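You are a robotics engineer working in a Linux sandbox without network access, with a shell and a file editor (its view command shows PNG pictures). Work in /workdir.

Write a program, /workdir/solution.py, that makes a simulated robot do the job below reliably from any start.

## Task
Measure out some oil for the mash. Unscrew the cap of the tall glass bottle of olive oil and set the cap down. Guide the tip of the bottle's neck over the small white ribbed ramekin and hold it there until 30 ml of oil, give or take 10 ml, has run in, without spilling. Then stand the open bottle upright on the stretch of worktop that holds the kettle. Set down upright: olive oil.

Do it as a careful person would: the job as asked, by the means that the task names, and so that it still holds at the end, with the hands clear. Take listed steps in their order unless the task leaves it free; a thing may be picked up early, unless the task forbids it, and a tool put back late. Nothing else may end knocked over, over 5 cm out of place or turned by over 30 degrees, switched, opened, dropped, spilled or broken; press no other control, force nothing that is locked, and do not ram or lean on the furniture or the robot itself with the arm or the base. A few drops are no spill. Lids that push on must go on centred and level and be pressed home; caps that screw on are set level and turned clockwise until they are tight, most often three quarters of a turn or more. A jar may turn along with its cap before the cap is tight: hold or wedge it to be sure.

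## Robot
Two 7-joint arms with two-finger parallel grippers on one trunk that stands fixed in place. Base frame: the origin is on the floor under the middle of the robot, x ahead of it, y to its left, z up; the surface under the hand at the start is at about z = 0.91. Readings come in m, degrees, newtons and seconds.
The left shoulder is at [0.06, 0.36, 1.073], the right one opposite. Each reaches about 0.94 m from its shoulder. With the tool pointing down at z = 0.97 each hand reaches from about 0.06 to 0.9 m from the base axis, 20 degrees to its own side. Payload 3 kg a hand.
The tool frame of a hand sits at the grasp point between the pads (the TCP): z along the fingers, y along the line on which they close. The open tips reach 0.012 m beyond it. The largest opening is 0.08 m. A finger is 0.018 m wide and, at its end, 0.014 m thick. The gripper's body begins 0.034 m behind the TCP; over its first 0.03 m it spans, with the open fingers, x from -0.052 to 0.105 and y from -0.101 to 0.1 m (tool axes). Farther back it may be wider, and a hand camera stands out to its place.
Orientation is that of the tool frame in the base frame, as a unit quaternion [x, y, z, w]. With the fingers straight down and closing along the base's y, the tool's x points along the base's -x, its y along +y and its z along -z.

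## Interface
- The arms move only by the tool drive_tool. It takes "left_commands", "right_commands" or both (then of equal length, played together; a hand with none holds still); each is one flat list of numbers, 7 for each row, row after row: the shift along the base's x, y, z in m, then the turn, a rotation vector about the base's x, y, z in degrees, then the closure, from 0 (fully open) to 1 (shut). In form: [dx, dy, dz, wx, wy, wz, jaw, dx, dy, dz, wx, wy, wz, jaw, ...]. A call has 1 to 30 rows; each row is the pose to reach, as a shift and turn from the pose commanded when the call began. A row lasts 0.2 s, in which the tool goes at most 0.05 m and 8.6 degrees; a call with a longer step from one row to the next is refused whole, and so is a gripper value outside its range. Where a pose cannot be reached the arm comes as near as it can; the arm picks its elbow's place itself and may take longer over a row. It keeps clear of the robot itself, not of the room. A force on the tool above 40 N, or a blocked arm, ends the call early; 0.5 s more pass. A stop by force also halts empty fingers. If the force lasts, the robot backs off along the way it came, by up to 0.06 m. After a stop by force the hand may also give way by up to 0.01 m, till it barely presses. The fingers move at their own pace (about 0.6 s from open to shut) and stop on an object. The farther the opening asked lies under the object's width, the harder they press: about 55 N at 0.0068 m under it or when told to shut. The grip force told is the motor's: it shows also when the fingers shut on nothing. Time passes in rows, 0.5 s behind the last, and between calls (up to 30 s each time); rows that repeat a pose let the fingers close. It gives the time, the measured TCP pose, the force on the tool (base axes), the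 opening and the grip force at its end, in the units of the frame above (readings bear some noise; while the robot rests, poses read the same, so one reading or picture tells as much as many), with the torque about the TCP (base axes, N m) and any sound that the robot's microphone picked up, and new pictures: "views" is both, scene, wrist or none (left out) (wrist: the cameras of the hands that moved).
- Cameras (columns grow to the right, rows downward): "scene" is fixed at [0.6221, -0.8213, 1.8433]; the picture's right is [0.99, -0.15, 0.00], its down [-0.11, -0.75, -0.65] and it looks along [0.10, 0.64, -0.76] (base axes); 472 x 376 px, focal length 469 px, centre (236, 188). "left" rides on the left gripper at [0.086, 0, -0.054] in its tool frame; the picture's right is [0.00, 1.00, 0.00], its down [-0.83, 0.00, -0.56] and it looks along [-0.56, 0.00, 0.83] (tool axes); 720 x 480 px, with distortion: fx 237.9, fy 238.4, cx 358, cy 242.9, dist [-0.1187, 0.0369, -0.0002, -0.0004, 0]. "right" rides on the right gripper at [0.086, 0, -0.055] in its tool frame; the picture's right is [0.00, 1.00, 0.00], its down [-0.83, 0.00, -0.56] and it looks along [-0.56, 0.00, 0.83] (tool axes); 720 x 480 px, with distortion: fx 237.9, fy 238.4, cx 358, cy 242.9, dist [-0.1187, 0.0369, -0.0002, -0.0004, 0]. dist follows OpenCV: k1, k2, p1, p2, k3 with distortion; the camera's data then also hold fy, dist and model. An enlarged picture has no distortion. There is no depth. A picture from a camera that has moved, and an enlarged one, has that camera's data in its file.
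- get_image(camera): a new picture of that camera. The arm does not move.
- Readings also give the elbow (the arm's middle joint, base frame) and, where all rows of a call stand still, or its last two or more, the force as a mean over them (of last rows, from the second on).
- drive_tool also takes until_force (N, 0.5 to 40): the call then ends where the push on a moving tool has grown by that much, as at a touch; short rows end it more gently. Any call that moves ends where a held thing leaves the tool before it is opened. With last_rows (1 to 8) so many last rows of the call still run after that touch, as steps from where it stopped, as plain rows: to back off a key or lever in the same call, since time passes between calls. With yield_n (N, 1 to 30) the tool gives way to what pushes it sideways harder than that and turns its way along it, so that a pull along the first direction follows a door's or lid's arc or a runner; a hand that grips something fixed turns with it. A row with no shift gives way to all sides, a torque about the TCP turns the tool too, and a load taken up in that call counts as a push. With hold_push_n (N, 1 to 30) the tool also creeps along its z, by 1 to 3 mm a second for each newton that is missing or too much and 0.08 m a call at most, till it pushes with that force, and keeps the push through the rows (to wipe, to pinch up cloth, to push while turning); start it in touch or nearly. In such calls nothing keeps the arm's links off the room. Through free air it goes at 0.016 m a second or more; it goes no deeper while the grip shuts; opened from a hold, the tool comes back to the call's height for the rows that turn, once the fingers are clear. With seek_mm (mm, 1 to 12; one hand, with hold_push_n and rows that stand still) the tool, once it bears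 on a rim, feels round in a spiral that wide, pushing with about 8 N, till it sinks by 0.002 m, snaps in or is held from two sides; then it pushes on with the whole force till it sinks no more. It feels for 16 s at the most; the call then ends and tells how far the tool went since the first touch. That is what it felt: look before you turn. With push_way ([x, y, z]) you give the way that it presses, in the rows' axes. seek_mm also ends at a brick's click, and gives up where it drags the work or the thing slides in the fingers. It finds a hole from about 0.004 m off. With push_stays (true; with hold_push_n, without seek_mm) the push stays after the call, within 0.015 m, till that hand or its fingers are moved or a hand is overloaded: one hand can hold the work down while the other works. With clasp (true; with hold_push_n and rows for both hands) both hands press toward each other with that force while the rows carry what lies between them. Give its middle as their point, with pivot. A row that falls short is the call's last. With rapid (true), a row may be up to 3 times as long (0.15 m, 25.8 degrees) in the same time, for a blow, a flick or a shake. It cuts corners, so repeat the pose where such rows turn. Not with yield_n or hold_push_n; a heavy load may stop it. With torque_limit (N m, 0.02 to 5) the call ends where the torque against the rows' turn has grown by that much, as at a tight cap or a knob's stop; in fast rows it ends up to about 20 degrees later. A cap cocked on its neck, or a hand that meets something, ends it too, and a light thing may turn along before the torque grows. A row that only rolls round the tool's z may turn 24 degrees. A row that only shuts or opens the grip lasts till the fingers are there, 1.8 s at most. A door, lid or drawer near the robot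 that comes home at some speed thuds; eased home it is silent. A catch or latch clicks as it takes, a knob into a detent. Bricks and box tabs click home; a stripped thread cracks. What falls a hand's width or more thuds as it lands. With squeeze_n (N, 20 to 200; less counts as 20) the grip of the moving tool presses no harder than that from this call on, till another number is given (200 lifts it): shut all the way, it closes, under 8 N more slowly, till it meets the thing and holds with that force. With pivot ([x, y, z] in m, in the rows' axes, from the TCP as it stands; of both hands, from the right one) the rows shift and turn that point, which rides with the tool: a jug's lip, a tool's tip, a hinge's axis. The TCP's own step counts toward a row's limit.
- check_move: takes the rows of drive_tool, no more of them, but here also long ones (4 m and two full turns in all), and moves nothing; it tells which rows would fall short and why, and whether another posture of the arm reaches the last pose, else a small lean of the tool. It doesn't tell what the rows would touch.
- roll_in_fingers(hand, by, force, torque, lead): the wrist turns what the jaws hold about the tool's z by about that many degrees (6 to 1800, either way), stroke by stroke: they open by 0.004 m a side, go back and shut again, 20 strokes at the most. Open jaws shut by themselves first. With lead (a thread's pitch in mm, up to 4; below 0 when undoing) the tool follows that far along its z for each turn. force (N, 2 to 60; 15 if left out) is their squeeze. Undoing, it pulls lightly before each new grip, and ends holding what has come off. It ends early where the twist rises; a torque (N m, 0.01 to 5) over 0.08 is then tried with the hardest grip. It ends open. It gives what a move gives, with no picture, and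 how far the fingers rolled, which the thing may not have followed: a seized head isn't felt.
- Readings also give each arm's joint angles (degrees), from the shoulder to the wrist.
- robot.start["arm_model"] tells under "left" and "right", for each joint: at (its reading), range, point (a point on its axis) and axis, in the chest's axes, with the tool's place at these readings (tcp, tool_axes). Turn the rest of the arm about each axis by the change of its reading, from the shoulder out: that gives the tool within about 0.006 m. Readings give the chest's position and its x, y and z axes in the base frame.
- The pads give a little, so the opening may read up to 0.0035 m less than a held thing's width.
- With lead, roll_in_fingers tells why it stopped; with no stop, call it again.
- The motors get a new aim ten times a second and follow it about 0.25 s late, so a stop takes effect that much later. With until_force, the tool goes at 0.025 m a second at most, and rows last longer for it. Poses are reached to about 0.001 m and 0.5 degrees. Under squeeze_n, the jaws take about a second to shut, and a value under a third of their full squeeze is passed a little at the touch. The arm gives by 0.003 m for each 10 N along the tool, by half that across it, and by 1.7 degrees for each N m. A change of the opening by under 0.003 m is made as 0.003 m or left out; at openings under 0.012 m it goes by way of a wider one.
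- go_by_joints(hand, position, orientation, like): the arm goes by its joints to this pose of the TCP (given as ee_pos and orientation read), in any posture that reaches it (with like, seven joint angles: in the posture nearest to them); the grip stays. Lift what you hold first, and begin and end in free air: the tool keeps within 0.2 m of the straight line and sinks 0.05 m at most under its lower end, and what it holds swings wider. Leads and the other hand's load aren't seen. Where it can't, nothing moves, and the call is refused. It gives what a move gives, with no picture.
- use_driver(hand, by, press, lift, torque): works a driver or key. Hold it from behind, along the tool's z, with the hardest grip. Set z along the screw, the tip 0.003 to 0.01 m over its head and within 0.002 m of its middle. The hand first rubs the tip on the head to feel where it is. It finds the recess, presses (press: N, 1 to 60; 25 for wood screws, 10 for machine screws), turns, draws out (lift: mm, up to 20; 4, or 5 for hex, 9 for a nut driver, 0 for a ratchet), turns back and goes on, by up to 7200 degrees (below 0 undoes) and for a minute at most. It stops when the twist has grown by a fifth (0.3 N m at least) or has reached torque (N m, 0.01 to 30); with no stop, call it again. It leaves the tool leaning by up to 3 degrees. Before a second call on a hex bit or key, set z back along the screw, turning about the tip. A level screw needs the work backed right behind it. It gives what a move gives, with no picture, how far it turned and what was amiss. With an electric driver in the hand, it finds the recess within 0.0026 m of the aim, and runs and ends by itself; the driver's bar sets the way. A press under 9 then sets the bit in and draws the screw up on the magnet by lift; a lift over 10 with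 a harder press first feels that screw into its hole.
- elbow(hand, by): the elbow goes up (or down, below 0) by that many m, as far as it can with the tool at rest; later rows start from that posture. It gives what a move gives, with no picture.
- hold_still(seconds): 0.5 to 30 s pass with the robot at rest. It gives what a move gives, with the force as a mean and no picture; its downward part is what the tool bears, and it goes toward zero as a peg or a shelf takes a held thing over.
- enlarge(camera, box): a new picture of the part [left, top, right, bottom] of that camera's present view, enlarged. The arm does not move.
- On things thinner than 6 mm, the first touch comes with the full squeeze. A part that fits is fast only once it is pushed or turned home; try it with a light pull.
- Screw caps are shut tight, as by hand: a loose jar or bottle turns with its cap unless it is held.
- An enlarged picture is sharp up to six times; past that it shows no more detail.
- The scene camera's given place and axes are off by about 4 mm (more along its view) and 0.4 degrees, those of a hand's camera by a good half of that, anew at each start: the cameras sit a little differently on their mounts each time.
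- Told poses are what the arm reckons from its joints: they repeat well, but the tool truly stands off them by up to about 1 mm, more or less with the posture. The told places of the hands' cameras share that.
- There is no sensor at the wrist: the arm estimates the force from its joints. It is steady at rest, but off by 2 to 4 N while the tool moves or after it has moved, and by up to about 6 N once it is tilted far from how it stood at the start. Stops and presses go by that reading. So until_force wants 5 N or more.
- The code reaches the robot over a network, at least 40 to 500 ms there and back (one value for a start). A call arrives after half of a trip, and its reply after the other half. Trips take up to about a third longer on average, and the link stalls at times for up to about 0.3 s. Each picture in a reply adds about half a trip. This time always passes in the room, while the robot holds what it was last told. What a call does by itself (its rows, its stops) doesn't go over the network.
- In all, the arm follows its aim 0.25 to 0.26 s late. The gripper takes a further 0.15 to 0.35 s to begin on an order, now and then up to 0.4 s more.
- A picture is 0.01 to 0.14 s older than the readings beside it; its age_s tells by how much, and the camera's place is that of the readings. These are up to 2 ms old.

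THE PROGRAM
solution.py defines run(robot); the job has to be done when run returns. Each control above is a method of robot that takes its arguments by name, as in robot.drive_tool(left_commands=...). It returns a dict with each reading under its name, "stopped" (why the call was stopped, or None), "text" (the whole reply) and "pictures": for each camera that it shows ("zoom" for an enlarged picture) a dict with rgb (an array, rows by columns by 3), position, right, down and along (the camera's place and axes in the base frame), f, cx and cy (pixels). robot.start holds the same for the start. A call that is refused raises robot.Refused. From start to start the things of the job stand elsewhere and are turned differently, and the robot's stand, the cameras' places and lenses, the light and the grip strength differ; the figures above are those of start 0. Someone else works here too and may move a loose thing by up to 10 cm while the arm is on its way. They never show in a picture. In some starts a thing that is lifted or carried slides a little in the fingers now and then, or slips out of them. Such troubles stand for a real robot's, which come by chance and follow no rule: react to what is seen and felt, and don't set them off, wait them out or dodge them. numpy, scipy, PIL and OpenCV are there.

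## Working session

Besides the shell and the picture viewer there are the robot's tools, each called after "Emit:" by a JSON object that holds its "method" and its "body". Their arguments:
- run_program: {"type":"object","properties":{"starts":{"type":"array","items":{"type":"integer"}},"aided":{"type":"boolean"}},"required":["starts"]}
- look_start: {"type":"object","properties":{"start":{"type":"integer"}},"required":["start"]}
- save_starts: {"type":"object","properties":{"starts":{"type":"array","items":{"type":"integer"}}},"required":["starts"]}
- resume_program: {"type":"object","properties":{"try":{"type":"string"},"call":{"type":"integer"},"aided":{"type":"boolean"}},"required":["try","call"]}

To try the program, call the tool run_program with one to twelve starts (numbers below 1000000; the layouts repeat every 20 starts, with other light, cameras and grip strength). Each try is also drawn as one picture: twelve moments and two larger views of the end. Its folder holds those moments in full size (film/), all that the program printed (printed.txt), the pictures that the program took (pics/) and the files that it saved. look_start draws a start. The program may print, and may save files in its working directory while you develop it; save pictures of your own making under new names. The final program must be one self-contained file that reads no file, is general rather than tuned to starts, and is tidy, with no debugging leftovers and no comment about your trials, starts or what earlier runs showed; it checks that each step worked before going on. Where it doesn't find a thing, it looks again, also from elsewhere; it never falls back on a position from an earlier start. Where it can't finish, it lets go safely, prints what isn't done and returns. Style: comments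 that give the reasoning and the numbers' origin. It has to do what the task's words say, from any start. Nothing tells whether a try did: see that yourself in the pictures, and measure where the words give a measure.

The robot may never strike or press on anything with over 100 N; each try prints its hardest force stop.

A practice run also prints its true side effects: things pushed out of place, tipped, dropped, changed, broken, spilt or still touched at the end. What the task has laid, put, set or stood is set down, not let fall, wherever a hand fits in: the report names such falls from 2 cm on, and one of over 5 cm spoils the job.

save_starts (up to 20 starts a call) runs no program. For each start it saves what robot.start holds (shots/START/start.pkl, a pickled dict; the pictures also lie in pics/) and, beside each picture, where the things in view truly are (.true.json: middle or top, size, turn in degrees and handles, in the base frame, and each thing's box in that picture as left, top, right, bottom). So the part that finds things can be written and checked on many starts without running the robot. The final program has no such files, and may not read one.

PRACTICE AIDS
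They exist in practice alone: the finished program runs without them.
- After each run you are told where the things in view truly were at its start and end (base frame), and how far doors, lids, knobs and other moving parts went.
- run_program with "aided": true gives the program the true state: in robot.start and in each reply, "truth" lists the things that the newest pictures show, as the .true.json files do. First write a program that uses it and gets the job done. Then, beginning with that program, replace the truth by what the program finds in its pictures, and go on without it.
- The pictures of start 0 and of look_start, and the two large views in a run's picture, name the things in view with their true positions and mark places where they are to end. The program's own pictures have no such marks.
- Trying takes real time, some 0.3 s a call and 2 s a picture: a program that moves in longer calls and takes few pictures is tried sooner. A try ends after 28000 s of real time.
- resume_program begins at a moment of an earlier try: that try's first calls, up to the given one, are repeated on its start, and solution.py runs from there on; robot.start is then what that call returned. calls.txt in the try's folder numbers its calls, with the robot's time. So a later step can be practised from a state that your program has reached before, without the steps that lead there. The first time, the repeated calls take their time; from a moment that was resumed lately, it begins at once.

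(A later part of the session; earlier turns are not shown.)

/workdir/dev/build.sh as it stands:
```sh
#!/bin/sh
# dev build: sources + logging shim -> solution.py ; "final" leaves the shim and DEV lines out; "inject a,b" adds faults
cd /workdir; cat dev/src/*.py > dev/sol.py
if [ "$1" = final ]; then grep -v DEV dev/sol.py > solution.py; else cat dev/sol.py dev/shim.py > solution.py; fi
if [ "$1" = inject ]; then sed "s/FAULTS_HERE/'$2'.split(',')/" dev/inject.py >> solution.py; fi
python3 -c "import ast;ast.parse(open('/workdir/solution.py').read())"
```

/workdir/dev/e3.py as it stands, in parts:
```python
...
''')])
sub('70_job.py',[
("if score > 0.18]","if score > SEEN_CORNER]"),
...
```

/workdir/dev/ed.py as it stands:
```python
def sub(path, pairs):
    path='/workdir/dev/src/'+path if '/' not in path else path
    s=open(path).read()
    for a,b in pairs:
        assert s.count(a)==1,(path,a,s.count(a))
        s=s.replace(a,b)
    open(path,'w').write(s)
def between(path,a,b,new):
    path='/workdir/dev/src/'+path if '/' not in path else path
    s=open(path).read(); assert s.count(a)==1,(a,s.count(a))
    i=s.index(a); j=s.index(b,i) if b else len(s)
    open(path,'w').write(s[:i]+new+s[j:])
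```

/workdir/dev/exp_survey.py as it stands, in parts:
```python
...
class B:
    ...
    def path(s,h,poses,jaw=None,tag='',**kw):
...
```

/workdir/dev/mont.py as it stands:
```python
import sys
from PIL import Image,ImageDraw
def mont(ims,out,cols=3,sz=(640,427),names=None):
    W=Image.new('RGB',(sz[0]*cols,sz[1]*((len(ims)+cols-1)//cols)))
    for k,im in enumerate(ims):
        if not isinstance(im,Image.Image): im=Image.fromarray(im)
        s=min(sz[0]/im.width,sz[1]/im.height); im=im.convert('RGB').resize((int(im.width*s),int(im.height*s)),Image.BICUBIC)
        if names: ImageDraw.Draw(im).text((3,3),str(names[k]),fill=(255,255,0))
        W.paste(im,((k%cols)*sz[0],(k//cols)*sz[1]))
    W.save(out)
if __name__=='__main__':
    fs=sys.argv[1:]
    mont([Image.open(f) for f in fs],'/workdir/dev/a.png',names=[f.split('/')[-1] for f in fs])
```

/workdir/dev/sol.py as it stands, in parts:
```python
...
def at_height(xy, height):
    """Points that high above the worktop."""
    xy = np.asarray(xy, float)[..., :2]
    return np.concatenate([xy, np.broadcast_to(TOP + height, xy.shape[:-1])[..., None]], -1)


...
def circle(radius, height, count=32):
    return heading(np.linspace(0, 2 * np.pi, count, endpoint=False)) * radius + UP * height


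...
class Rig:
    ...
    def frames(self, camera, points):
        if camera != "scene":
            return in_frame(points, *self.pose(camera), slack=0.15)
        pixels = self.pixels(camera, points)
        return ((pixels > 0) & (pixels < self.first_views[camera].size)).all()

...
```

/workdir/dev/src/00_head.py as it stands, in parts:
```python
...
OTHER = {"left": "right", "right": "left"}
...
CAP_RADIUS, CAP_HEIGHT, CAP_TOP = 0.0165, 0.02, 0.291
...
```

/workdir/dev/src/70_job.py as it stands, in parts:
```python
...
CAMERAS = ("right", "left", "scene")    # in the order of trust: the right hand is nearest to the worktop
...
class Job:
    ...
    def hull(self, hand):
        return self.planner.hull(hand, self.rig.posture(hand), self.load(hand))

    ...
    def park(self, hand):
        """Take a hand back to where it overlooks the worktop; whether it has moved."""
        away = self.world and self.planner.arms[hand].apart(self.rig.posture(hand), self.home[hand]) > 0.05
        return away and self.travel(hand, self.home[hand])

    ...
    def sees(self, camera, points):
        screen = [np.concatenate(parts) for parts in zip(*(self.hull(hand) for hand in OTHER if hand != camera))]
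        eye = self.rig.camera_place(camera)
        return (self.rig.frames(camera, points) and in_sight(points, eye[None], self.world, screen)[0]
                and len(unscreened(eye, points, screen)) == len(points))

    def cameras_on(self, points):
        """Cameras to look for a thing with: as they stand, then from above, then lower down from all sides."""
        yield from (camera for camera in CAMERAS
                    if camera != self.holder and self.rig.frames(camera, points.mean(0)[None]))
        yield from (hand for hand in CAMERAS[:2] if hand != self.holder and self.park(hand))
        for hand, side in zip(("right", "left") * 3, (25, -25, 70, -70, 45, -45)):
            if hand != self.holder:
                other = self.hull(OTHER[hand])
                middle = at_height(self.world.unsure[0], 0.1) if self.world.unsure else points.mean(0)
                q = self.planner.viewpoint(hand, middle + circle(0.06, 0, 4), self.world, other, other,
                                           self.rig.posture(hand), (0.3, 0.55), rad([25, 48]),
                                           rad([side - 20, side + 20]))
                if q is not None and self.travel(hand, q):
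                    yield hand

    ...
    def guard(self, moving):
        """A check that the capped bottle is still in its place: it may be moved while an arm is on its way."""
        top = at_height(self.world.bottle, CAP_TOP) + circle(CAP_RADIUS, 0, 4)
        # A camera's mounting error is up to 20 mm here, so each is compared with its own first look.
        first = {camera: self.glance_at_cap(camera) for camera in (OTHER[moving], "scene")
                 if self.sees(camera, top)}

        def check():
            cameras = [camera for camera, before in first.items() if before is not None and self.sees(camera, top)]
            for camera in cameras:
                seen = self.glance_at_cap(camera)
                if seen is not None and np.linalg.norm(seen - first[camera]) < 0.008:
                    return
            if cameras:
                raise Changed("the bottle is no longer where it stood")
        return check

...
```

Emit:
{"method": "run_program", "body": {"starts": [100,101,102,103,104,105,106,107,108,109]}}

```text
start 100: the program ran to its end; ended at 404 s after 270 calls; force stops 0; side effects: none; picture: runs/035_start100/film.png
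truly, at the start (base frame, m): olive oil bottle middle [0.734, -0.205, 1.054], turned -48.0 degrees; ramekin middle [0.737, 0.039, 0.933], turned 50.0 degrees; right kitchen unit worktop top [0.788, -0.149, 0.91], turned -90.0 degrees; lid middle [0.734, -0.205, 1.191], turned -48.0 degrees
truly, at the end (base frame, m): olive oil bottle middle [0.541, 0.037, 1.054], turned -23.0 degrees; ramekin middle [0.737, 0.039, 0.933], turned 50.0 degrees; right kitchen unit worktop top [0.788, -0.149, 0.91], turned -90.0 degrees
truly, parts that move: kettle lid turns from 0 (shut) to 82 (open) degrees: -0 at the start, -0 to -0 on the way, -0 at the end; kettle switch turns from 0 (shut) to 14 (open) degrees: 0 at the start, 0 to 0 on the way, 0 at the end; microwave door turns from 0 (shut) to 100 (open) degrees: 0 at the start, 0 to 0 on the way, 0 at the end; microwave turntable turns from 0 (shut) to 90 (open) degrees: 0 at the start, 0 to 0 on the way, 0 at the end; microwave power dial turns from 0 (shut) to 180 (open) degrees: 180 at the start, 180 to 180 on the way, 180 at the end
Planning anew: the bottle now stands where there is room to work.
Done: 27 ml of oil are in the ramekin, and the open bottle stands on the worktop.

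start 101: the program ran to its end; ended at 223 s after 219 calls; force stops 0; side effects: none; picture: runs/035_start101/film.png
truly, at the start (base frame, m): olive oil bottle middle [0.605, -0.04, 1.054], turned -72.0 degrees; ramekin middle [0.696, -0.24, 0.933], turned -104.0 degrees; right kitchen unit worktop top [0.788, -0.199, 0.91], turned -90.0 degrees; lid middle [0.605, -0.04, 1.191], turned -72.0 degrees
truly, at the end (base frame, m): olive oil bottle middle [0.635, -0.099, 1.054], turned -66.0 degrees; ramekin middle [0.696, -0.24, 0.933], turned -104.0 degrees; right kitchen unit worktop top [0.788, -0.199, 0.91], turned -90.0 degrees
truly, parts that move: kettle switch turns from 0 (shut) to 14 (open) degrees: 0 at the start, 0 to 0 on the way, 0 at the end; kitchen unit cupboard drawer slides from 0 (shut) to 475 (open) mm: 0 at the start, 0 to 0 on the way, 0 at the end; kettle lid turns from 0 (shut) to 82 (open) degrees: -0 at the start, -0 to -0 on the way, -0 at the end; microwave door turns from 0 (shut) to 100 (open) degrees: 0 at the start, 0 to 0 on the way, 0 at the end
Done: 30 ml of oil are in the ramekin, and the open bottle stands on the worktop.

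start 102: the program ran to its end; ended at 318 s after 314 calls; force stops 0; side effects: none; picture: runs/035_start102/film.png
truly, at the start (base frame, m): olive oil bottle middle [0.738, -0.226, 1.054], turned 132.0 degrees; ramekin middle [0.581, -0.098, 0.933], turned -29.0 degrees; right kitchen unit worktop top [0.788, -0.199, 0.91], turned -90.0 degrees; lid middle [0.738, -0.226, 1.191], turned 132.0 degrees; tumbler middle [0.518, -0.4, 0.956], turned 180.0 degrees; kettle lid middle [0.899, -0.275, 1.125], turned to -0.0 degrees (shut 0.0, open 82.0)
truly, at the end (base frame, m): olive oil bottle middle [0.71, -0.021, 1.054], turned -150.0 degrees; ramekin middle [0.581, -0.098, 0.933], turned -29.0 degrees; right kitchen unit worktop top [0.788, -0.199, 0.91], turned -90.0 degrees
truly, parts that move: kettle lid turns from 0 (shut) to 82 (open) degrees: -0 at the start, -0 to -0 on the way, -0 at the end; kettle switch turns from 0 (shut) to 14 (open) degrees: 0 at the start, 0 to 0 on the way, 0 at the end; kitchen unit cupboard drawer slides from 0 (shut) to 475 (open) mm: 0 at the start, 0 to 0 on the way, 0 at the end; microwave door turns from 0 (shut) to 100 (open) degrees: 0 at the start, 0 to 0 on the way, 0 at the end; tap spout turns from 0 (shut) to 60 (open) degrees: 0 at the start, 0 to 0 on the way, 0 at the end
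Planning anew: the bottle now stands where there is room to work.
Planning anew: the bottle slid in the fingers.
Done: 31 ml of oil are in the ramekin, and the open bottle stands on the worktop.

start 103: the program ran to its end; ended at 291 s after 223 calls; force stops 0; side effects: none; picture: runs/035_start103/film.png
truly, at the start (base frame, m): olive oil bottle middle [0.579, 0.043, 1.054], turned 38.0 degrees; ramekin middle [0.754, -0.005, 0.933], turned -149.0 degrees; right kitchen unit worktop top [0.788, -0.149, 0.91], turned -90.0 degrees; lid middle [0.579, 0.043, 1.191], turned 38.0 degrees
truly, at the end (base frame, m): olive oil bottle middle [0.611, 0.036, 1.054], turned 72.0 degrees; ramekin middle [0.754, -0.005, 0.933], turned -149.0 degrees; right kitchen unit worktop top [0.788, -0.149, 0.91], turned -90.0 degrees
truly, parts that move: kitchen unit cupboard drawer slides from 0 (shut) to 475 (open) mm: 0 at the start, 0 to 0 on the way, 0 at the end; kettle switch turns from 0 (shut) to 14 (open) degrees: 0 at the start, 0 to 0 on the way, 0 at the end; kettle lid turns from 0 (shut) to 82 (open) degrees: -0 at the start, -0 to -0 on the way, -0 at the end
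Planning anew: the bottle slid in the fingers.
Done: 30 ml of oil are in the ramekin, and the open bottle stands on the worktop.

start 104: the program ran to its end; ended at 361 s after 231 calls; force stops 0; side effects: none; picture: runs/035_start104/film.png
truly, at the start (base frame, m): olive oil bottle middle [0.721, -0.234, 1.054], turned 134.0 degrees; ramekin middle [0.602, -0.127, 0.933], turned 160.0 degrees; right kitchen unit worktop top [0.788, -0.099, 0.91], turned -90.0 degrees; lid middle [0.721, -0.234, 1.191], turned 134.0 degrees
truly, at the end (base frame, m): olive oil bottle middle [0.691, -0.004, 1.054], turned 145.0 degrees; ramekin middle [0.602, -0.127, 0.933], turned 160.0 degrees; right kitchen unit worktop top [0.788, -0.099, 0.91], turned -90.0 degrees
truly, parts that move: kettle lid turns from 0 (shut) to 82 (open) degrees: -0 at the start, -0 to -0 on the way, -0 at the end; kettle switch turns from 0 (shut) to 14 (open) degrees: 0 at the start, 0 to 0 on the way, 0 at the end; kitchen unit cupboard drawer slides from 0 (shut) to 475 (open) mm: 0 at the start, 0 to 0 on the way, 0 at the end; microwave door turns from 0 (shut) to 100 (open) degrees: 0 at the start, 0 to 0 on the way, 0 at the end; tap lever turns from 0 (shut) to 40 (open) degrees: -0 at the start, -0 to -0 on the way, -0 at the end; tap spout turns from 0 (shut) to 60 (open) degrees: 0 at the start, 0 to 0 on the way, 0 at the end
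Planning anew: the bottle now stands where there is room to work.
Done: 30 ml of oil are in the ramekin, and the open bottle stands on the worktop.

start 105: the program ran to its end; ended at 271 s after 248 calls; force stops 0; side effects: none; picture: runs/035_start105/film.png
truly, at the start (base frame, m): olive oil bottle middle [0.642, -0.133, 1.054], turned -73.0 degrees; ramekin middle [0.765, 0.094, 0.933], turned -39.0 degrees; right kitchen unit worktop top [0.788, -0.099, 0.91], turned -90.0 degrees; lid middle [0.642, -0.133, 1.191], turned -73.0 degrees
truly, at the end (base frame, m): olive oil bottle middle [0.556, 0.09, 1.054], turned -71.0 degrees; ramekin middle [0.765, 0.094, 0.933], turned -39.0 degrees; right kitchen unit worktop top [0.788, -0.099, 0.91], turned -90.0 degrees
truly, parts that move: kettle lid turns from 0 (shut) to 82 (open) degrees: -0 at the start, -0 to -0 on the way, -0 at the end; kettle switch turns from 0 (shut) to 14 (open) degrees: 0 at the start, 0 to 0 on the way, 0 at the end; kitchen unit cupboard drawer slides from 0 (shut) to 475 (open) mm: 0 at the start, 0 to 0 on the way, 0 at the end; tap spout turns from 0 (shut) to 60 (open) degrees: 0 at the start, 0 to 0 on the way, 0 at the end; tap lever turns from 0 (shut) to 40 (open) degrees: -0 at the start, -0 to -0 on the way, -0 at the end
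Done: 27 ml of oil are in the ramekin, and the open bottle stands on the worktop.

start 106: the program ran to its end; ended at 415 s after 308 calls; force stops 0; side effects: none; picture: runs/035_start106/film.png
truly, at the start (base frame, m): olive oil bottle middle [0.668, -0.253, 1.054], turned -98.0 degrees; ramekin middle [0.566, 0.074, 0.933], turned -145.0 degrees; right kitchen unit worktop top [0.788, -0.149, 0.91], turned -90.0 degrees; lid middle [0.668, -0.253, 1.191], turned -98.0 degrees; tumbler middle [0.601, -0.35, 0.956], turned 180.0 degrees
truly, at the end (base frame, m): olive oil bottle middle [0.703, -0.038, 1.054], turned -75.0 degrees; ramekin middle [0.566, 0.074, 0.933], turned -145.0 degrees; right kitchen unit worktop top [0.788, -0.149, 0.91], turned -90.0 degrees
truly, parts that move: kettle lid turns from 0 (shut) to 82 (open) degrees: -0 at the start, -0 to -0 on the way, -0 at the end; kettle switch turns from 0 (shut) to 14 (open) degrees: 0 at the start, 0 to 0 on the way, 0 at the end; kitchen unit cupboard drawer slides from 0 (shut) to 475 (open) mm: 0 at the start, 0 to 0 on the way, 0 at the end; microwave door turns from 0 (shut) to 100 (open) degrees: 0 at the start, 0 to 0 on the way, 0 at the end; microwave turntable turns from 0 (shut) to 90 (open) degrees: 0 at the start, 0 to 0 on the way, 0 at the end; tap spout turns from 0 (shut) to 60 (open) degrees: 0 at the start, 0 to 0 on the way, 0 at the end; tap lever turns from 0 (shut) to 40 (open) degrees: -0 at the start, -0 to -0 on the way, -0 at the end
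Planning anew: the bottle is no longer where it stood.
Planning anew: the bottle does not stand in front of the hand.
Planning anew: the bottle now stands where there is room to work.
Planning anew: the right arm left its way: another posture.
Done: 27 ml of oil are in the ramekin, and the open bottle stands on the worktop.

start 107: the program ran to its end; ended at 309 s after 240 calls; force stops 0; side effects: none; picture: runs/035_start107/film.png
truly, at the start (base frame, m): olive oil bottle middle [0.664, -0.147, 1.054], turned 60.0 degrees; ramekin middle [0.532, -0.103, 0.933], turned -163.0 degrees; right kitchen unit worktop top [0.788, -0.149, 0.91], turned -90.0 degrees; lid middle [0.664, -0.147, 1.191], turned 60.0 degrees
truly, at the end (base frame, m): olive oil bottle middle [0.682, -0.088, 1.054], turned 96.0 degrees; ramekin middle [0.532, -0.103, 0.933], turned -163.0 degrees; right kitchen unit worktop top [0.788, -0.149, 0.91], turned -90.0 degrees
truly, parts that move: kettle lid turns from 0 (shut) to 82 (open) degrees: -0 at the start, -0 to -0 on the way, -0 at the end; kettle switch turns from 0 (shut) to 14 (open) degrees: 0 at the start, 0 to 0 on the way, 0 at the end; kitchen unit cupboard drawer slides from 0 (shut) to 475 (open) mm: 0 at the start, 0 to 0 on the way, 0 at the end; microwave door turns from 0 (shut) to 100 (open) degrees: 0 at the start, 0 to 0 on the way, 0 at the end
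Planning anew: the bottle now stands where there is room to work.
Done: 30 ml of oil are in the ramekin, and the open bottle stands on the worktop.

start 108: the program ran to its end; ended at 247 s after 232 calls; force stops 0; side effects: none; picture: runs/035_start108/film.png
truly, at the start (base frame, m): olive oil bottle middle [0.503, -0.121, 1.054], turned 95.0 degrees; ramekin middle [0.69, 0.055, 0.933], turned -31.0 degrees; right kitchen unit worktop top [0.788, -0.149, 0.91], turned -90.0 degrees; lid middle [0.503, -0.121, 1.191], turned 95.0 degrees
truly, at the end (base frame, m): olive oil bottle middle [0.548, 0.038, 1.054], turned 169.0 degrees; ramekin middle [0.69, 0.055, 0.933], turned -31.0 degrees; right kitchen unit worktop top [0.788, -0.149, 0.91], turned -90.0 degrees
truly, parts that move: kettle switch turns from 0 (shut) to 14 (open) degrees: 0 at the start, 0 to 0 on the way, 0 at the end; kitchen unit cupboard drawer slides from 0 (shut) to 475 (open) mm: 0 at the start, 0 to 0 on the way, 0 at the end; kettle lid turns from 0 (shut) to 82 (open) degrees: -0 at the start, -0 to -0 on the way, -0 at the end; microwave door turns from 0 (shut) to 100 (open) degrees: 0 at the start, 0 to 0 on the way, 0 at the end; microwave turntable turns from 0 (shut) to 90 (open) degrees: 0 at the start, 0 to 0 on the way, 0 at the end
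Done: 29 ml of oil are in the ramekin, and the open bottle stands on the worktop.

start 109: the program ran to its end; ended at 313 s after 197 calls; force stops 0; side effects: none; picture: runs/035_start109/film.png
truly, at the start (base frame, m): olive oil bottle middle [0.632, 0.14, 1.054], turned 78.0 degrees; ramekin middle [0.527, -0.144, 0.933], turned -84.0 degrees; right kitchen unit worktop top [0.788, -0.099, 0.91], turned -90.0 degrees; lid middle [0.632, 0.14, 1.191], turned 78.0 degrees
truly, at the end (base frame, m): olive oil bottle middle [0.596, -0.022, 1.054], turned 102.0 degrees; ramekin middle [0.527, -0.144, 0.933], turned -84.0 degrees; right kitchen unit worktop top [0.788, -0.099, 0.91], turned -90.0 degrees
truly, parts that move: kettle lid turns from 0 (shut) to 82 (open) degrees: -0 at the start, -0 to -0 on the way, -0 at the end; kettle switch turns from 0 (shut) to 14 (open) degrees: 0 at the start, 0 to 0 on the way, 0 at the end; kitchen unit cupboard drawer slides from 0 (shut) to 475 (open) mm: 0 at the start, 0 to 0 on the way, 0 at the end; tap spout turns from 0 (shut) to 60 (open) degrees: 0 at the start, 0 to 0 on the way, 0 at the end
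Done: 30 ml of oil are in the ramekin, and the open bottle stands on the worktop.
```

```bash
cd /workdir/dev; cat > ends.py <<'E'
import sys,glob,json,numpy as np
from PIL import Image
from mont import mont
ims=[];lab=[]
for d in sorted(glob.glob('/workdir/runs/%s*'%sys.argv[1])):
    im=np.array(Image.open(d+'/film.png').convert('RGB')); ims.append(im[600:,640:]); lab.append(d[-8:])
mont(ims,'/workdir/dev/a.png',4,(480,300),lab)
E
python3 ends.py 035; sed -n 1,60p ../runs/035_start106/calls.txt | cut -c1-110; ls ../runs/035_start106/pics | grep png | head -50 | tr '\n' ' '
```

```text
1 2.7 s drive_tool
2 3.1 s enlarge
3 3.6 s enlarge
4 4.2 s enlarge
5 4.7 s enlarge
6 6.3 s enlarge
7 7.0 s enlarge
8 7.6 s enlarge
9 8.7 s enlarge
10 14.9 s drive_tool
11 15.3 s enlarge
12 15.8 s enlarge
13 18.2 s go_by_joints
14 18.6 s enlarge
15 20.7 s go_by_joints
16 22.4 s go_by_joints
17 22.8 s enlarge
18 24.3 s go_by_joints
19 24.6 s enlarge
20 26.0 s go_by_joints
21 26.3 s enlarge
22 26.9 s enlarge
23 27.4 s enlarge
24 28.0 s enlarge
25 29.4 s enlarge
26 30.0 s enlarge
27 30.7 s enlarge
28 34.9 s go_by_joints
29 36.6 s go_by_joints
30 38.4 s go_by_joints
31 40.1 s drive_tool
32 40.4 s enlarge
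33 40.9 s enlarge
34 43.1 s go_by_joints
35 43.4 s enlarge
36 45.4 s go_by_joints
37 46.6 s go_by_joints
38 48.0 s go_by_joints
39 49.2 s go_by_joints
40 50.5 s go_by_joints
41 50.9 s get_image
42 51.4 s enlarge
43 51.9 s enlarge
44 52.5 s enlarge
45 53.2 s enlarge
46 59.3 s drive_tool
47 59.7 s enlarge
48 61.3 s go_by_joints
49 61.7 s enlarge
50 63.3 s go_by_joints
51 63.6 s enlarge
52 65.0 s go_by_joints
53 65.4 s enlarge
54 66.9 s go_by_joints
55 67.2 s enlarge
56 67.7 s get_image
57 69.6 s drive_tool
58 69.9 s enlarge
59 72.0 s drive_tool
60 74.2 s drive_tool
000_left.png 000_right.png 000_scene.png 002_zoom.png 003_zoom.png 004_zoom.png 005_zoom.png 006_zoom.png 008_zoom.png 009_zoom.png 010_zoom.png 013_zoom.png 014_zoom.png 016_zoom.png 021_zoom.png 023_zoom.png 026_zoom.png 027_zoom.png 028_zoom.png 029_zoom.png 030_zoom.png 031_zoom.png 032_zoom.png 039_zoom.png 040_zoom.png 042_zoom.png 050_left.png 051_zoom.png 052_zoom.png 053_zoom.png 054_zoom.png 057_zoom.png 059_zoom.png 061_zoom.png 064_zoom.png 066_zoom.png 067_left.png 069_zoom.png 074_zoom.png 077_zoom.png 079_zoom.png 087_left.png 092_zoom.png 093_zoom.png 094_zoom.png 095_zoom.png 098_zoom.png 099_zoom.png 101_zoom.png 103_zoom.png 
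```

View /workdir/dev/a.png

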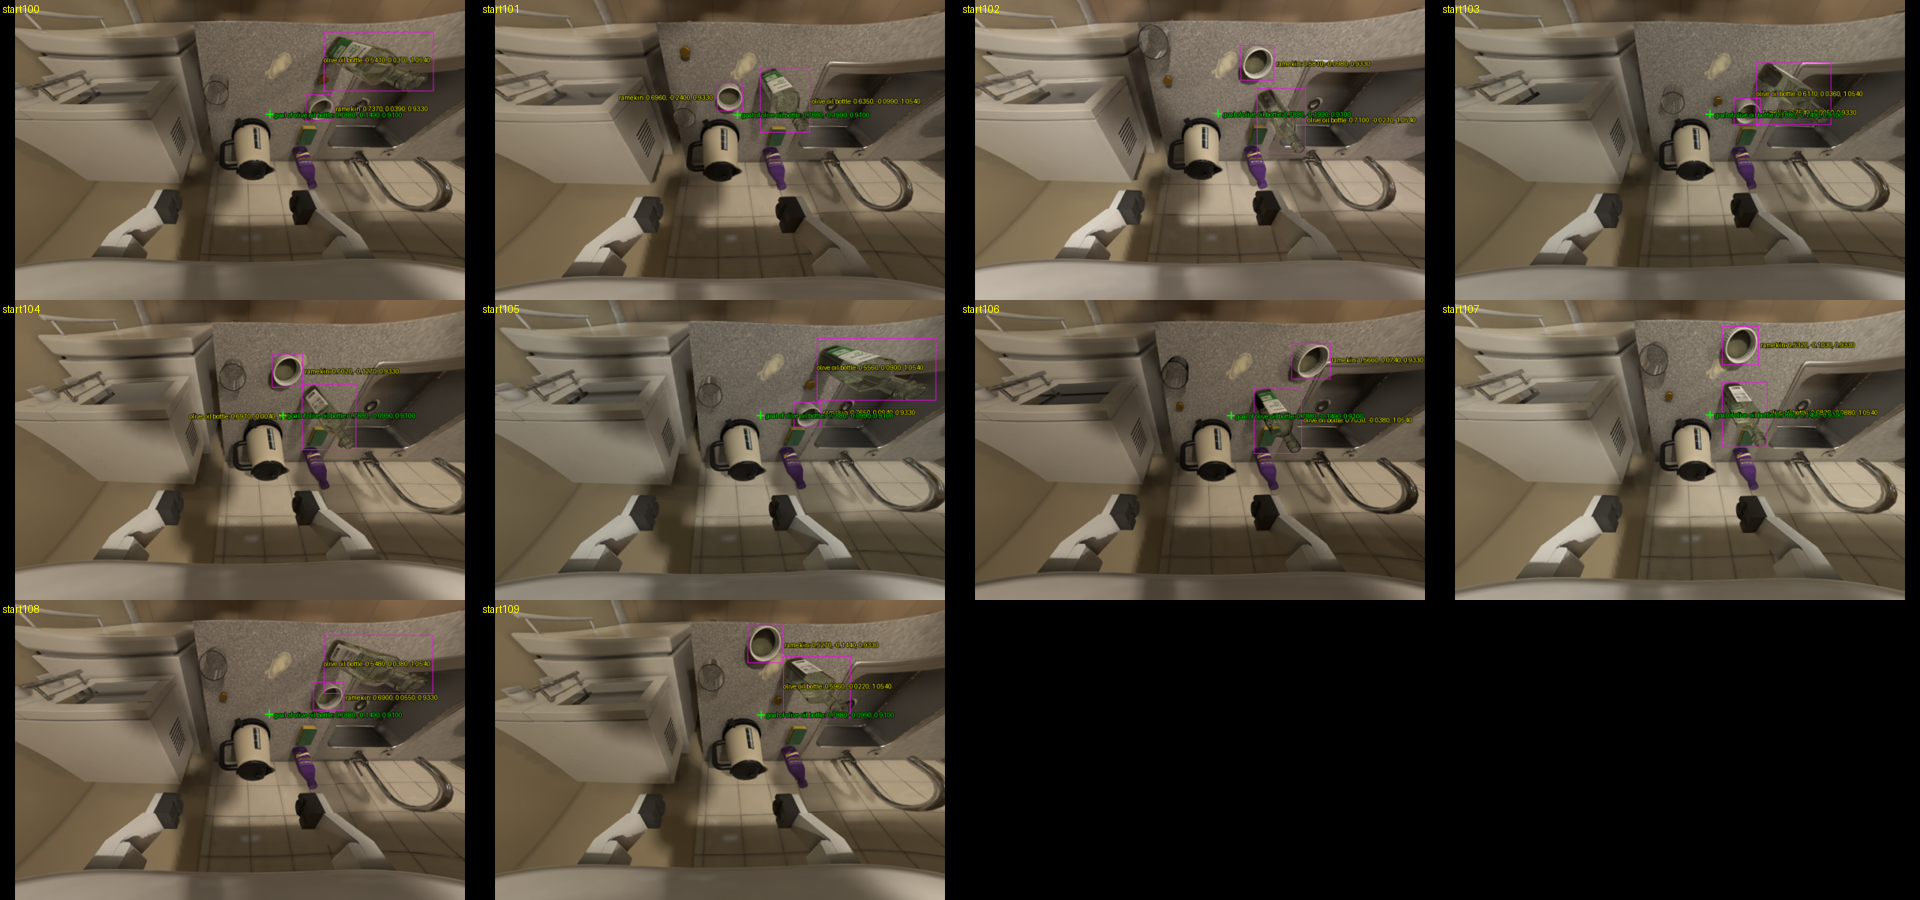

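```bash
cd /workdir/dev; python3 - <<'E'
import glob,numpy as np
from PIL import Image
from mont import mont
d='/workdir/runs/035_start106/pics/'
fs=['006_zoom','008_zoom','013_zoom','014_zoom','016_zoom','021_zoom','023_zoom','026_zoom','027_zoom','028_zoom','029_zoom','030_zoom','039_zoom','040_zoom','042_zoom','050_left','051_zoom','052_zoom','067_left']
ims=[np.array(Image.open(d+f+'.png').convert('RGB')) for f in fs]
ims.append(np.array(Image.open('/workdir/runs/035_start104/film.png').convert('RGB'))[600:,:640]); fs.append('104 end')
mont(ims,'/workdir/dev/a.png',5,(360,270),fs)
E
```

```text
(no output)
```

View /workdir/dev/a.png

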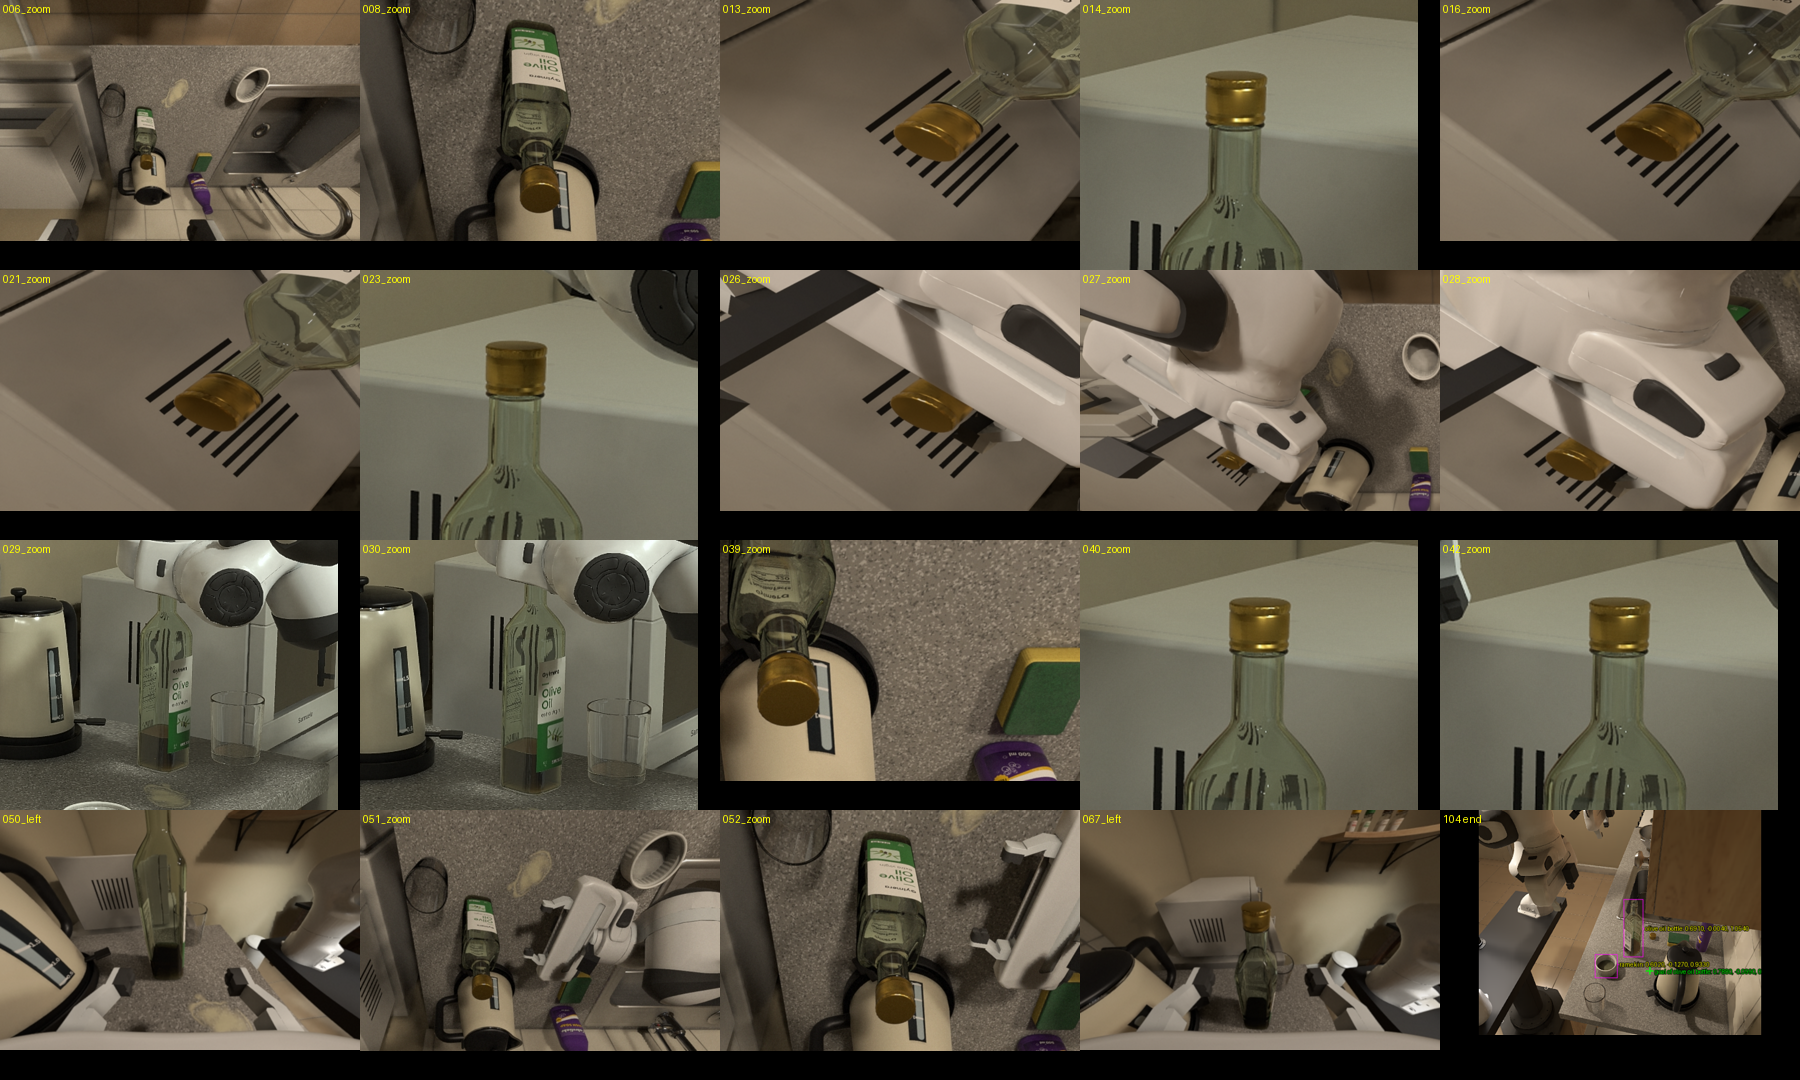

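```bash
cd /workdir/dev; cat > e5.py <<'E'
from ed import *
sub('70_job.py',[
('''        """Cameras to look for a thing with: as they stand, then from above, then lower down from all sides."""
        yield from (camera for camera in CAMERAS
                    if camera != self.holder and self.rig.frames(camera, points.mean(0)[None]))
        yield from (hand for hand in CAMERAS[:2] if hand != self.holder and self.park(hand))
''','''        """Cameras to look for a thing with: as they stand, then from above, then lower down from all sides.

        The scene camera is left out: it may look on at a flat angle, which leaves the distance open.
        """
        free = [hand for hand in CAMERAS[:2] if hand != self.holder]
        yield from (hand for hand in free if self.rig.frames(hand, points.mean(0)[None]))
        yield from (hand for hand in free if self.park(hand))
'''),
('''            if hand != self.holder:
                other = self.hull(OTHER[hand])
                middle''','''            if hand in free:
                other = self.hull(OTHER[hand])
                middle'''),
('''        top = at_height(self.world.bottle, CAP_TOP) + circle(CAP_RADIUS, 0, 4)
''','''        cap = at_height(self.world.bottle, CAP_TOP) + np.concatenate([circle(0.022, z, 4) for z in (0, -CAP_HEIGHT)])
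'''),
('''                 if self.sees(camera, top)}''','''                 if self.sees(camera, cap)}'''),
("before is not None and self.sees(camera, top)]","before is not None and self.sees(camera, cap)]"),
])
E
python3 e5.py; grep -n "def sees" -A6 src/70_job.py; sh build.sh inject neck,body,ramekin; python3 -c "
import sys; sys.path.insert(0,'..'); import solution"
```

```text
220:    def sees(self, camera, points):
221-        screen = [np.concatenate(parts) for parts in zip(*(self.hull(hand) for hand in OTHER if hand != camera))]
222-        eye = self.rig.camera_place(camera)
223-        return (self.rig.frames(camera, points) and in_sight(points, eye[None], self.world, screen)[0]
224-                and len(unscreened(eye, points, screen)) == len(points))
225-
226-    def cameras_on(self, points):
```

Emit:
{"method": "run_program", "body": {"starts": [60,66,76,68,79,71], "aided": true}}

```text
start 60: the program ran to its end; ended at 459 s after 317 calls; force stops 0; side effects: none; picture: runs/036_start60/film.png
truly, at the start (base frame, m): olive oil bottle middle [0.734, -0.205, 1.054], turned -47.0 degrees; ramekin middle [0.737, 0.039, 0.933], turned 50.0 degrees; right kitchen unit worktop top [0.788, -0.149, 0.91], turned -90.0 degrees; lid middle [0.734, -0.205, 1.191], turned -47.0 degrees
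truly, at the end (base frame, m): olive oil bottle middle [0.7, -0.114, 1.054], turned -102.0 degrees; ramekin middle [0.737, 0.039, 0.933], turned 50.0 degrees; right kitchen unit worktop top [0.788, -0.149, 0.91], turned -90.0 degrees
truly, parts that move: kettle lid turns from 0 (shut) to 82 (open) degrees: -0 at the start, -0 to -0 on the way, -0 at the end; kettle switch turns from 0 (shut) to 14 (open) degrees: 0 at the start, 0 to 0 on the way, 0 at the end; kitchen unit cupboard drawer slides from 0 (shut) to 475 (open) mm: 0 at the start, 0 to 0 on the way, 0 at the end; microwave door turns from 0 (shut) to 100 (open) degrees: 0 at the start, 0 to 0 on the way, 0 at the end; tap lever turns from 0 (shut) to 40 (open) degrees: -0 at the start, -0 to -0 on the way, -0 at the end; tap spout turns from 0 (shut) to 60 (open) degrees: 0 at the start, 0 to 0 on the way, 0 at the end
Planning anew: the load slipped out of the fingers.
Planning anew: the bottle now stands where there is room to work.
Planning anew: the load slipped out of the fingers.
Done: 28 ml of oil are in the ramekin, and the open bottle stands on the worktop.

start 66: the program ran to its end; ended at 372 s after 295 calls; force stops 0; side effects: none; picture: runs/036_start66/film.png
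truly, at the start (base frame, m): olive oil bottle middle [0.668, -0.253, 1.054], turned -98.0 degrees; ramekin middle [0.566, 0.074, 0.933], turned -145.0 degrees; right kitchen unit worktop top [0.788, -0.149, 0.91], turned -90.0 degrees; lid middle [0.668, -0.253, 1.191], turned -98.0 degrees
truly, at the end (base frame, m): olive oil bottle middle [0.573, -0.075, 1.054], turned -92.0 degrees; ramekin middle [0.566, 0.074, 0.933], turned -145.0 degrees; right kitchen unit worktop top [0.788, -0.149, 0.91], turned -90.0 degrees
truly, parts that move: kettle lid turns from 0 (shut) to 82 (open) degrees: -0 at the start, -0 to -0 on the way, -0 at the end; kettle switch turns from 0 (shut) to 14 (open) degrees: 0 at the start, 0 to 0 on the way, 0 at the end; kitchen unit cupboard drawer slides from 0 (shut) to 475 (open) mm: 0 at the start, 0 to 0 on the way, 0 at the end; microwave door turns from 0 (shut) to 100 (open) degrees: 0 at the start, 0 to 0 on the way, 0 at the end; microwave turntable turns from 0 (shut) to 90 (open) degrees: 0 at the start, 0 to 0 on the way, 0 at the end
Planning anew: the load slipped out of the fingers.
Planning anew: the bottle now stands where there is room to work.
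Planning anew: the load slipped out of the fingers.
Done: 31 ml of oil are in the ramekin, and the open bottle stands on the worktop.

start 76: the program ran to its end; ended at 389 s after 339 calls; force stops 0; side effects: none; picture: runs/036_start76/film.png
truly, at the start (base frame, m): olive oil bottle middle [0.75, -0.087, 1.054], turned 179.0 degrees; ramekin middle [0.61, -0.106, 0.933], turned -113.0 degrees; right kitchen unit worktop top [0.788, -0.199, 0.91], turned -90.0 degrees; lid middle [0.75, -0.087, 1.191], turned 179.0 degrees; kettle lid middle [0.899, -0.275, 1.125], turned to -0.0 degrees (shut 0.0, open 82.0)
truly, at the end (base frame, m): olive oil bottle middle [0.609, -0.259, 1.054], turned -180.0 degrees; ramekin middle [0.61, -0.106, 0.933], turned -113.0 degrees; right kitchen unit worktop top [0.788, -0.199, 0.91], turned -90.0 degrees
truly, parts that move: kettle lid turns from 0 (shut) to 82 (open) degrees: -0 at the start, -0 to -0 on the way, -0 at the end; kettle switch turns from 0 (shut) to 14 (open) degrees: 0 at the start, 0 to 0 on the way, 0 at the end; tap spout turns from 0 (shut) to 60 (open) degrees: 0 at the start, 0 to 0 on the way, 0 at the end; tap lever turns from 0 (shut) to 40 (open) degrees: -0 at the start, -0 to -0 on the way, -0 at the end; third wall cupboard cupboard door turns from 0 (shut) to 94 (open) degrees: 0 at the start, 0 to 0 on the way, 0 at the end
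Planning anew: the load slipped out of the fingers.
Planning anew: the bottle now stands where there is room to work.
Planning anew: the load slipped out of the fingers.
Done: 28 ml of oil are in the ramekin, and the open bottle stands on the worktop.

start 68: the program ran to its end; ended at 286 s after 279 calls; force stops 0; side effects: none; picture: runs/036_start68/film.png
truly, at the start (base frame, m): olive oil bottle middle [0.503, -0.121, 1.054], turned 95.0 degrees; ramekin middle [0.69, 0.055, 0.933], turned -31.0 degrees; right kitchen unit worktop top [0.788, -0.149, 0.91], turned -90.0 degrees; lid middle [0.503, -0.121, 1.191], turned 95.0 degrees
truly, at the end (base frame, m): olive oil bottle middle [0.654, -0.094, 1.054], turned 78.0 degrees; ramekin middle [0.69, 0.055, 0.933], turned -31.0 degrees; right kitchen unit worktop top [0.788, -0.149, 0.91], turned -90.0 degrees
truly, parts that move: kettle switch turns from 0 (shut) to 14 (open) degrees: 0 at the start, 0 to 0 on the way, 0 at the end; kitchen unit cupboard drawer slides from 0 (shut) to 475 (open) mm: 0 at the start, 0 to 0 on the way, 0 at the end; kettle lid turns from 0 (shut) to 82 (open) degrees: -0 at the start, -0 to -0 on the way, -0 at the end; microwave door turns from 0 (shut) to 100 (open) degrees: 0 at the start, 0 to 0 on the way, 0 at the end; microwave turntable turns from 0 (shut) to 90 (open) degrees: 0 at the start, 0 to 0 on the way, 0 at the end
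Planning anew: something stands where the cap was to go.
Planning anew: the load slipped out of the fingers.
Done: 29 ml of oil are in the ramekin, and the open bottle stands on the worktop.

start 79: the program ran to its end; ended at 402 s after 308 calls; force stops 0; side effects: none; picture: runs/036_start79/film.png
truly, at the start (base frame, m): olive oil bottle middle [0.646, -0.335, 1.054], turned -117.0 degrees; ramekin middle [0.645, -0.088, 0.933], turned 154.0 degrees; right kitchen unit worktop top [0.788, -0.199, 0.91], turned -90.0 degrees; lid middle [0.646, -0.335, 1.191], turned -117.0 degrees
truly, at the end (base frame, m): olive oil bottle middle [0.643, -0.242, 1.054], turned -89.0 degrees; ramekin middle [0.645, -0.088, 0.933], turned 154.0 degrees; right kitchen unit worktop top [0.788, -0.199, 0.91], turned -90.0 degrees
truly, parts that move: kettle lid turns from 0 (shut) to 82 (open) degrees: -0 at the start, -0 to -0 on the way, -0 at the end; kettle switch turns from 0 (shut) to 14 (open) degrees: 0 at the start, 0 to 0 on the way, 0 at the end; kitchen unit cupboard drawer slides from 0 (shut) to 475 (open) mm: 0 at the start, 0 to 0 on the way, 0 at the end; microwave door turns from 0 (shut) to 100 (open) degrees: 0 at the start, 0 to 0 on the way, 0 at the end; third wall cupboard cupboard door turns from 0 (shut) to 94 (open) degrees: 0 at the start, 0 to 0 on the way, 0 at the end
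Planning anew: the load slipped out of the fingers.
Planning anew: the bottle now stands where there is room to work.
Planning anew: the load slipped out of the fingers.
Done: 27 ml of oil are in the ramekin, and the open bottle stands on the worktop.

start 71: the program ran to its end; ended at 337 s after 211 calls; force stops 0; side effects: none; picture: runs/036_start71/film.png
truly, at the start (base frame, m): olive oil bottle middle [0.59, -0.092, 1.054], turned 23.0 degrees; ramekin middle [0.736, -0.029, 0.933], turned -67.0 degrees; right kitchen unit worktop top [0.788, -0.149, 0.91], turned -90.0 degrees; lid middle [0.59, -0.092, 1.191], turned 23.0 degrees
truly, at the end (base frame, m): olive oil bottle middle [0.602, -0.106, 1.054], turned 27.0 degrees; ramekin middle [0.735, -0.031, 0.933], turned -67.0 degrees; right kitchen unit worktop top [0.788, -0.149, 0.91], turned -90.0 degrees
truly, parts that move: kettle lid turns from 0 (shut) to 82 (open) degrees: -0 at the start, -0 to -0 on the way, -0 at the end; kettle switch turns from 0 (shut) to 14 (open) degrees: 0 at the start, 0 to 0 on the way, 0 at the end; right wall cupboard cupboard door turns from 0 (shut) to 94 (open) degrees: 0 at the start, 0 to 0 on the way, 0 at the end; tap lever turns from 0 (shut) to 40 (open) degrees: -0 at the start, -0 to -0 on the way, -0 at the end; tap spout turns from 0 (shut) to 60 (open) degrees: 0 at the start, 0 to 0 on the way, 0 at the end
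Planning anew: the ramekin is no longer where it stood.
Planning anew: the load slipped out of the fingers.
Done: 32 ml of oil are in the ramekin, and the open bottle stands on the worktop.
```

```bash
cd /workdir; python3 dev/sum.py 036 | grep -v "Done:\|hold h" | sed 's/ w:[0-9]*:[0-9.]*//g' | cut -c1-260; grep -B4 -A2 "something stands" runs/036_start68/log.txt | cut -c1-230
```

```text
== 036_start60 cpu 4.4 conf 0.83 tumerr 2 tum:l:0.71 bot:r:0.82 ram:r:0.91 <INJECT ramekin [0.6441 0.026 ]> c:7mm:0.75 <INJECT drop left> 
  #33 ANEW: the load slipped out of the fingers. bot:r:0.84 ram:r:0.27 ram:l:0.88 c:10mm:0.80 c:4mm:0.87 
  #84 ANEW: the bottle now stands where there is room to work. bot:r:0.80 ram:r:0.90 c:10mm:0.62 bias:1,5:0.51 cap:0.58 cap:0.85 cap:0.70 gauge:0.87/0.89 <INJECT drop left> 
  #162 ANEW: the load slipped out of the fingers. bot:l:0.83 ram:r:0.86 c:2mm:0.59 bias:2,2:0.48 gauge:0.86/0.85 c:2mm:0.50 
== 036_start66 cpu 4.2 conf 0.81 tumerr 3 tum:l:0.72 bot:r:0.84 ram:r:0.89 <INJECT ramekin [0.6526 0.0478]> c:1mm:0.78 <INJECT drop left> 
  #31 ANEW: the load slipped out of the fingers. bot:r:0.90 ram:r:0.89 c:1mm:0.79 c:2mm:0.81 
  #72 ANEW: the bottle now stands where there is room to work. bot:r:0.38 bot:l:0.62 ram:r:0.90 c:12mm:0.72 bias:-0,4:0.52 cap:0.50 cap:0.75 cap:0.66 gauge:0.86/0.93 <INJECT drop left> 
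  #138 ANEW: the load slipped out of the fingers. bot:r:0.58 ram:r:0.90 c:15mm:0.55 bias:0,5:0.45 gauge:0.87/0.90 c:5mm:0.45 
== 036_start68 cpu 2.6 conf 0.73 tumerr 6 tum:l:0.62 bot:r:0.17 bot:l:0.21 bot:r:0.88 ram:r:0.59 <INJECT ramekin [0.7754 0.0306]> c:8mm:0.58 bias:-2,3:0.54 cap:0.45 cap:0.78 
  #66 ANEW: something stands where the cap was to go. ram:r:0.78 cap:0.54 gauge:0.86/1.00 <INJECT drop left> 
  #86 ANEW: the load slipped out of the fingers. bot:l:0.84 ram:r:0.86 c:8mm:0.60 bias:-2,-0:0.52 gauge:0.86/0.97 c:6mm:0.60 
== 036_start71 cpu 2.8 conf 0.89 tumerr 1 tum:l:0.62 bot:r:0.25 bot:l:0.88 ram:r:0.72 <INJECT ramekin [ 0.8251 -0.0534]> c:5mm:0.54 bias:-1,0:0.53 cap:0.88 cap:0.48 
  #58 MOVED ramekin [ 7.36e-01 -2.90e-02  9.33e-01 -6.70e+01  0.00e+00]->[ 7.35e-01 -3.10e-02  9.33e-01 -6.70e+01  0.00e+00]  cap:0.76 gauge:0.19/0.42 
  #63 ANEW: the ramekin is no longer where it stood. ram:l:0.84 gauge:0.83/0.84 <INJECT drop right> 
  #71 ANEW: the load slipped out of the fingers. bot:r:0.42 ram:r:0.82 c:6mm:0.50 bias:-2,1:0.52 gauge:0.83/0.96 c:2mm:0.51 
== 036_start76 cpu 4.9 conf 0.82 tumerr 1 tum:l:0.44 bot:r:0.43 ram:r:0.91 <INJECT ramekin [ 0.5742 -0.0246]> c:5mm:0.70 <INJECT drop right> 
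  #31 ANEW: the load slipped out of the fingers. bot:l:0.40 bot:r:0.38 bot:r:0.12 bot:l:0.67 ram:r:0.87 c:6mm:0.77 c:4mm:0.80 
  #91 ANEW: the bottle now stands where there is room to work. bot:r:0.16 bot:l:0.83 ram:r:0.91 c:5mm:0.62 bias:2,2:0.45 cap:0.60 cap:0.87 cap:0.70 gauge:0.91/0.72 <INJECT drop left> 
  #164 ANEW: the load slipped out of the fingers. bot:l:0.25 bot:r:0.25 bot:l:0.81 ram:r:0.91 c:5mm:0.63 bias:2,2:0.42 gauge:0.81/0.97 c:2mm:0.66 
== 036_start79 cpu 4.9 conf 0.77 tumerr 5 tum:l:0.85 bot:r:0.84 ram:r:0.90 <INJECT ramekin [ 0.5523 -0.0982]> c:7mm:0.86 <INJECT drop left> 
  #31 ANEW: the load slipped out of the fingers. bot:r:0.85 ram:r:0.42 ram:l:0.89 c:5mm:0.87 c:3mm:0.83 
  #81 ANEW: the bottle now stands where there is room to work. bot:r:0.16 bot:l:0.89 ram:r:0.91 
  #93 REFUSED go_by_joints it found no way there; nothing moved left [ 51.  -6.  -9.  96. -74.  61.   8.] c:3mm:0.43 bias:6,3:0.47 cap:0.76 cap:0.89 cap:0.82 gauge:0.86/0.99 <INJECT drop left> 
  #141 ANEW: the load slipped out of the fingers. bot:l:0.74 ram:r:0.86 c:3mm:0.41 bias:6,-2:0.46 gauge:0.83/0.76 c:2mm:0.48 
#65 97.7 set_cap_down/_touch2/touch_down drive r [0.6514, 0.035, 0.9701] F[-1.4, -1.3, 2.9] gap 0.0322 q[29, 34, 6, 85, -4, 61, -176] STOP stopped in row 5 (right hand): the force on the tool changed by as much as was asked; the c
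      TRUE lid (0.65, 0.035, 0.966, 144.0, 1)
#66 99.5 set_cap_down drive r [0.651, 0.035, 1.0195] F[-1.7, 1.1, 1.2] gap 0.0322 q[29, 32, 7, 81, -4, 68, -176]
      TRUE lid (0.65, 0.035, 1.016, 144.0, 1)
Planning anew: something stands where the cap was to go.
#67  take_stock/locate_ramekin enlar right
#68  take_stock/locate_ramekin enlar right
```

```bash
cd /workdir; sh dev/build.sh final; python3 dev/lint.py | head -4 | cut -c1-100; grep -c "DEV\|truth\|pickle\|open(\|INJECT" solution.py; cp solution.py dev/final_v2.py
```

```text
unused def run
1935 lines
['start["arm_model"].  All metho', 'run into # The controller sw', 'runs three times as fast as t', 
0
```

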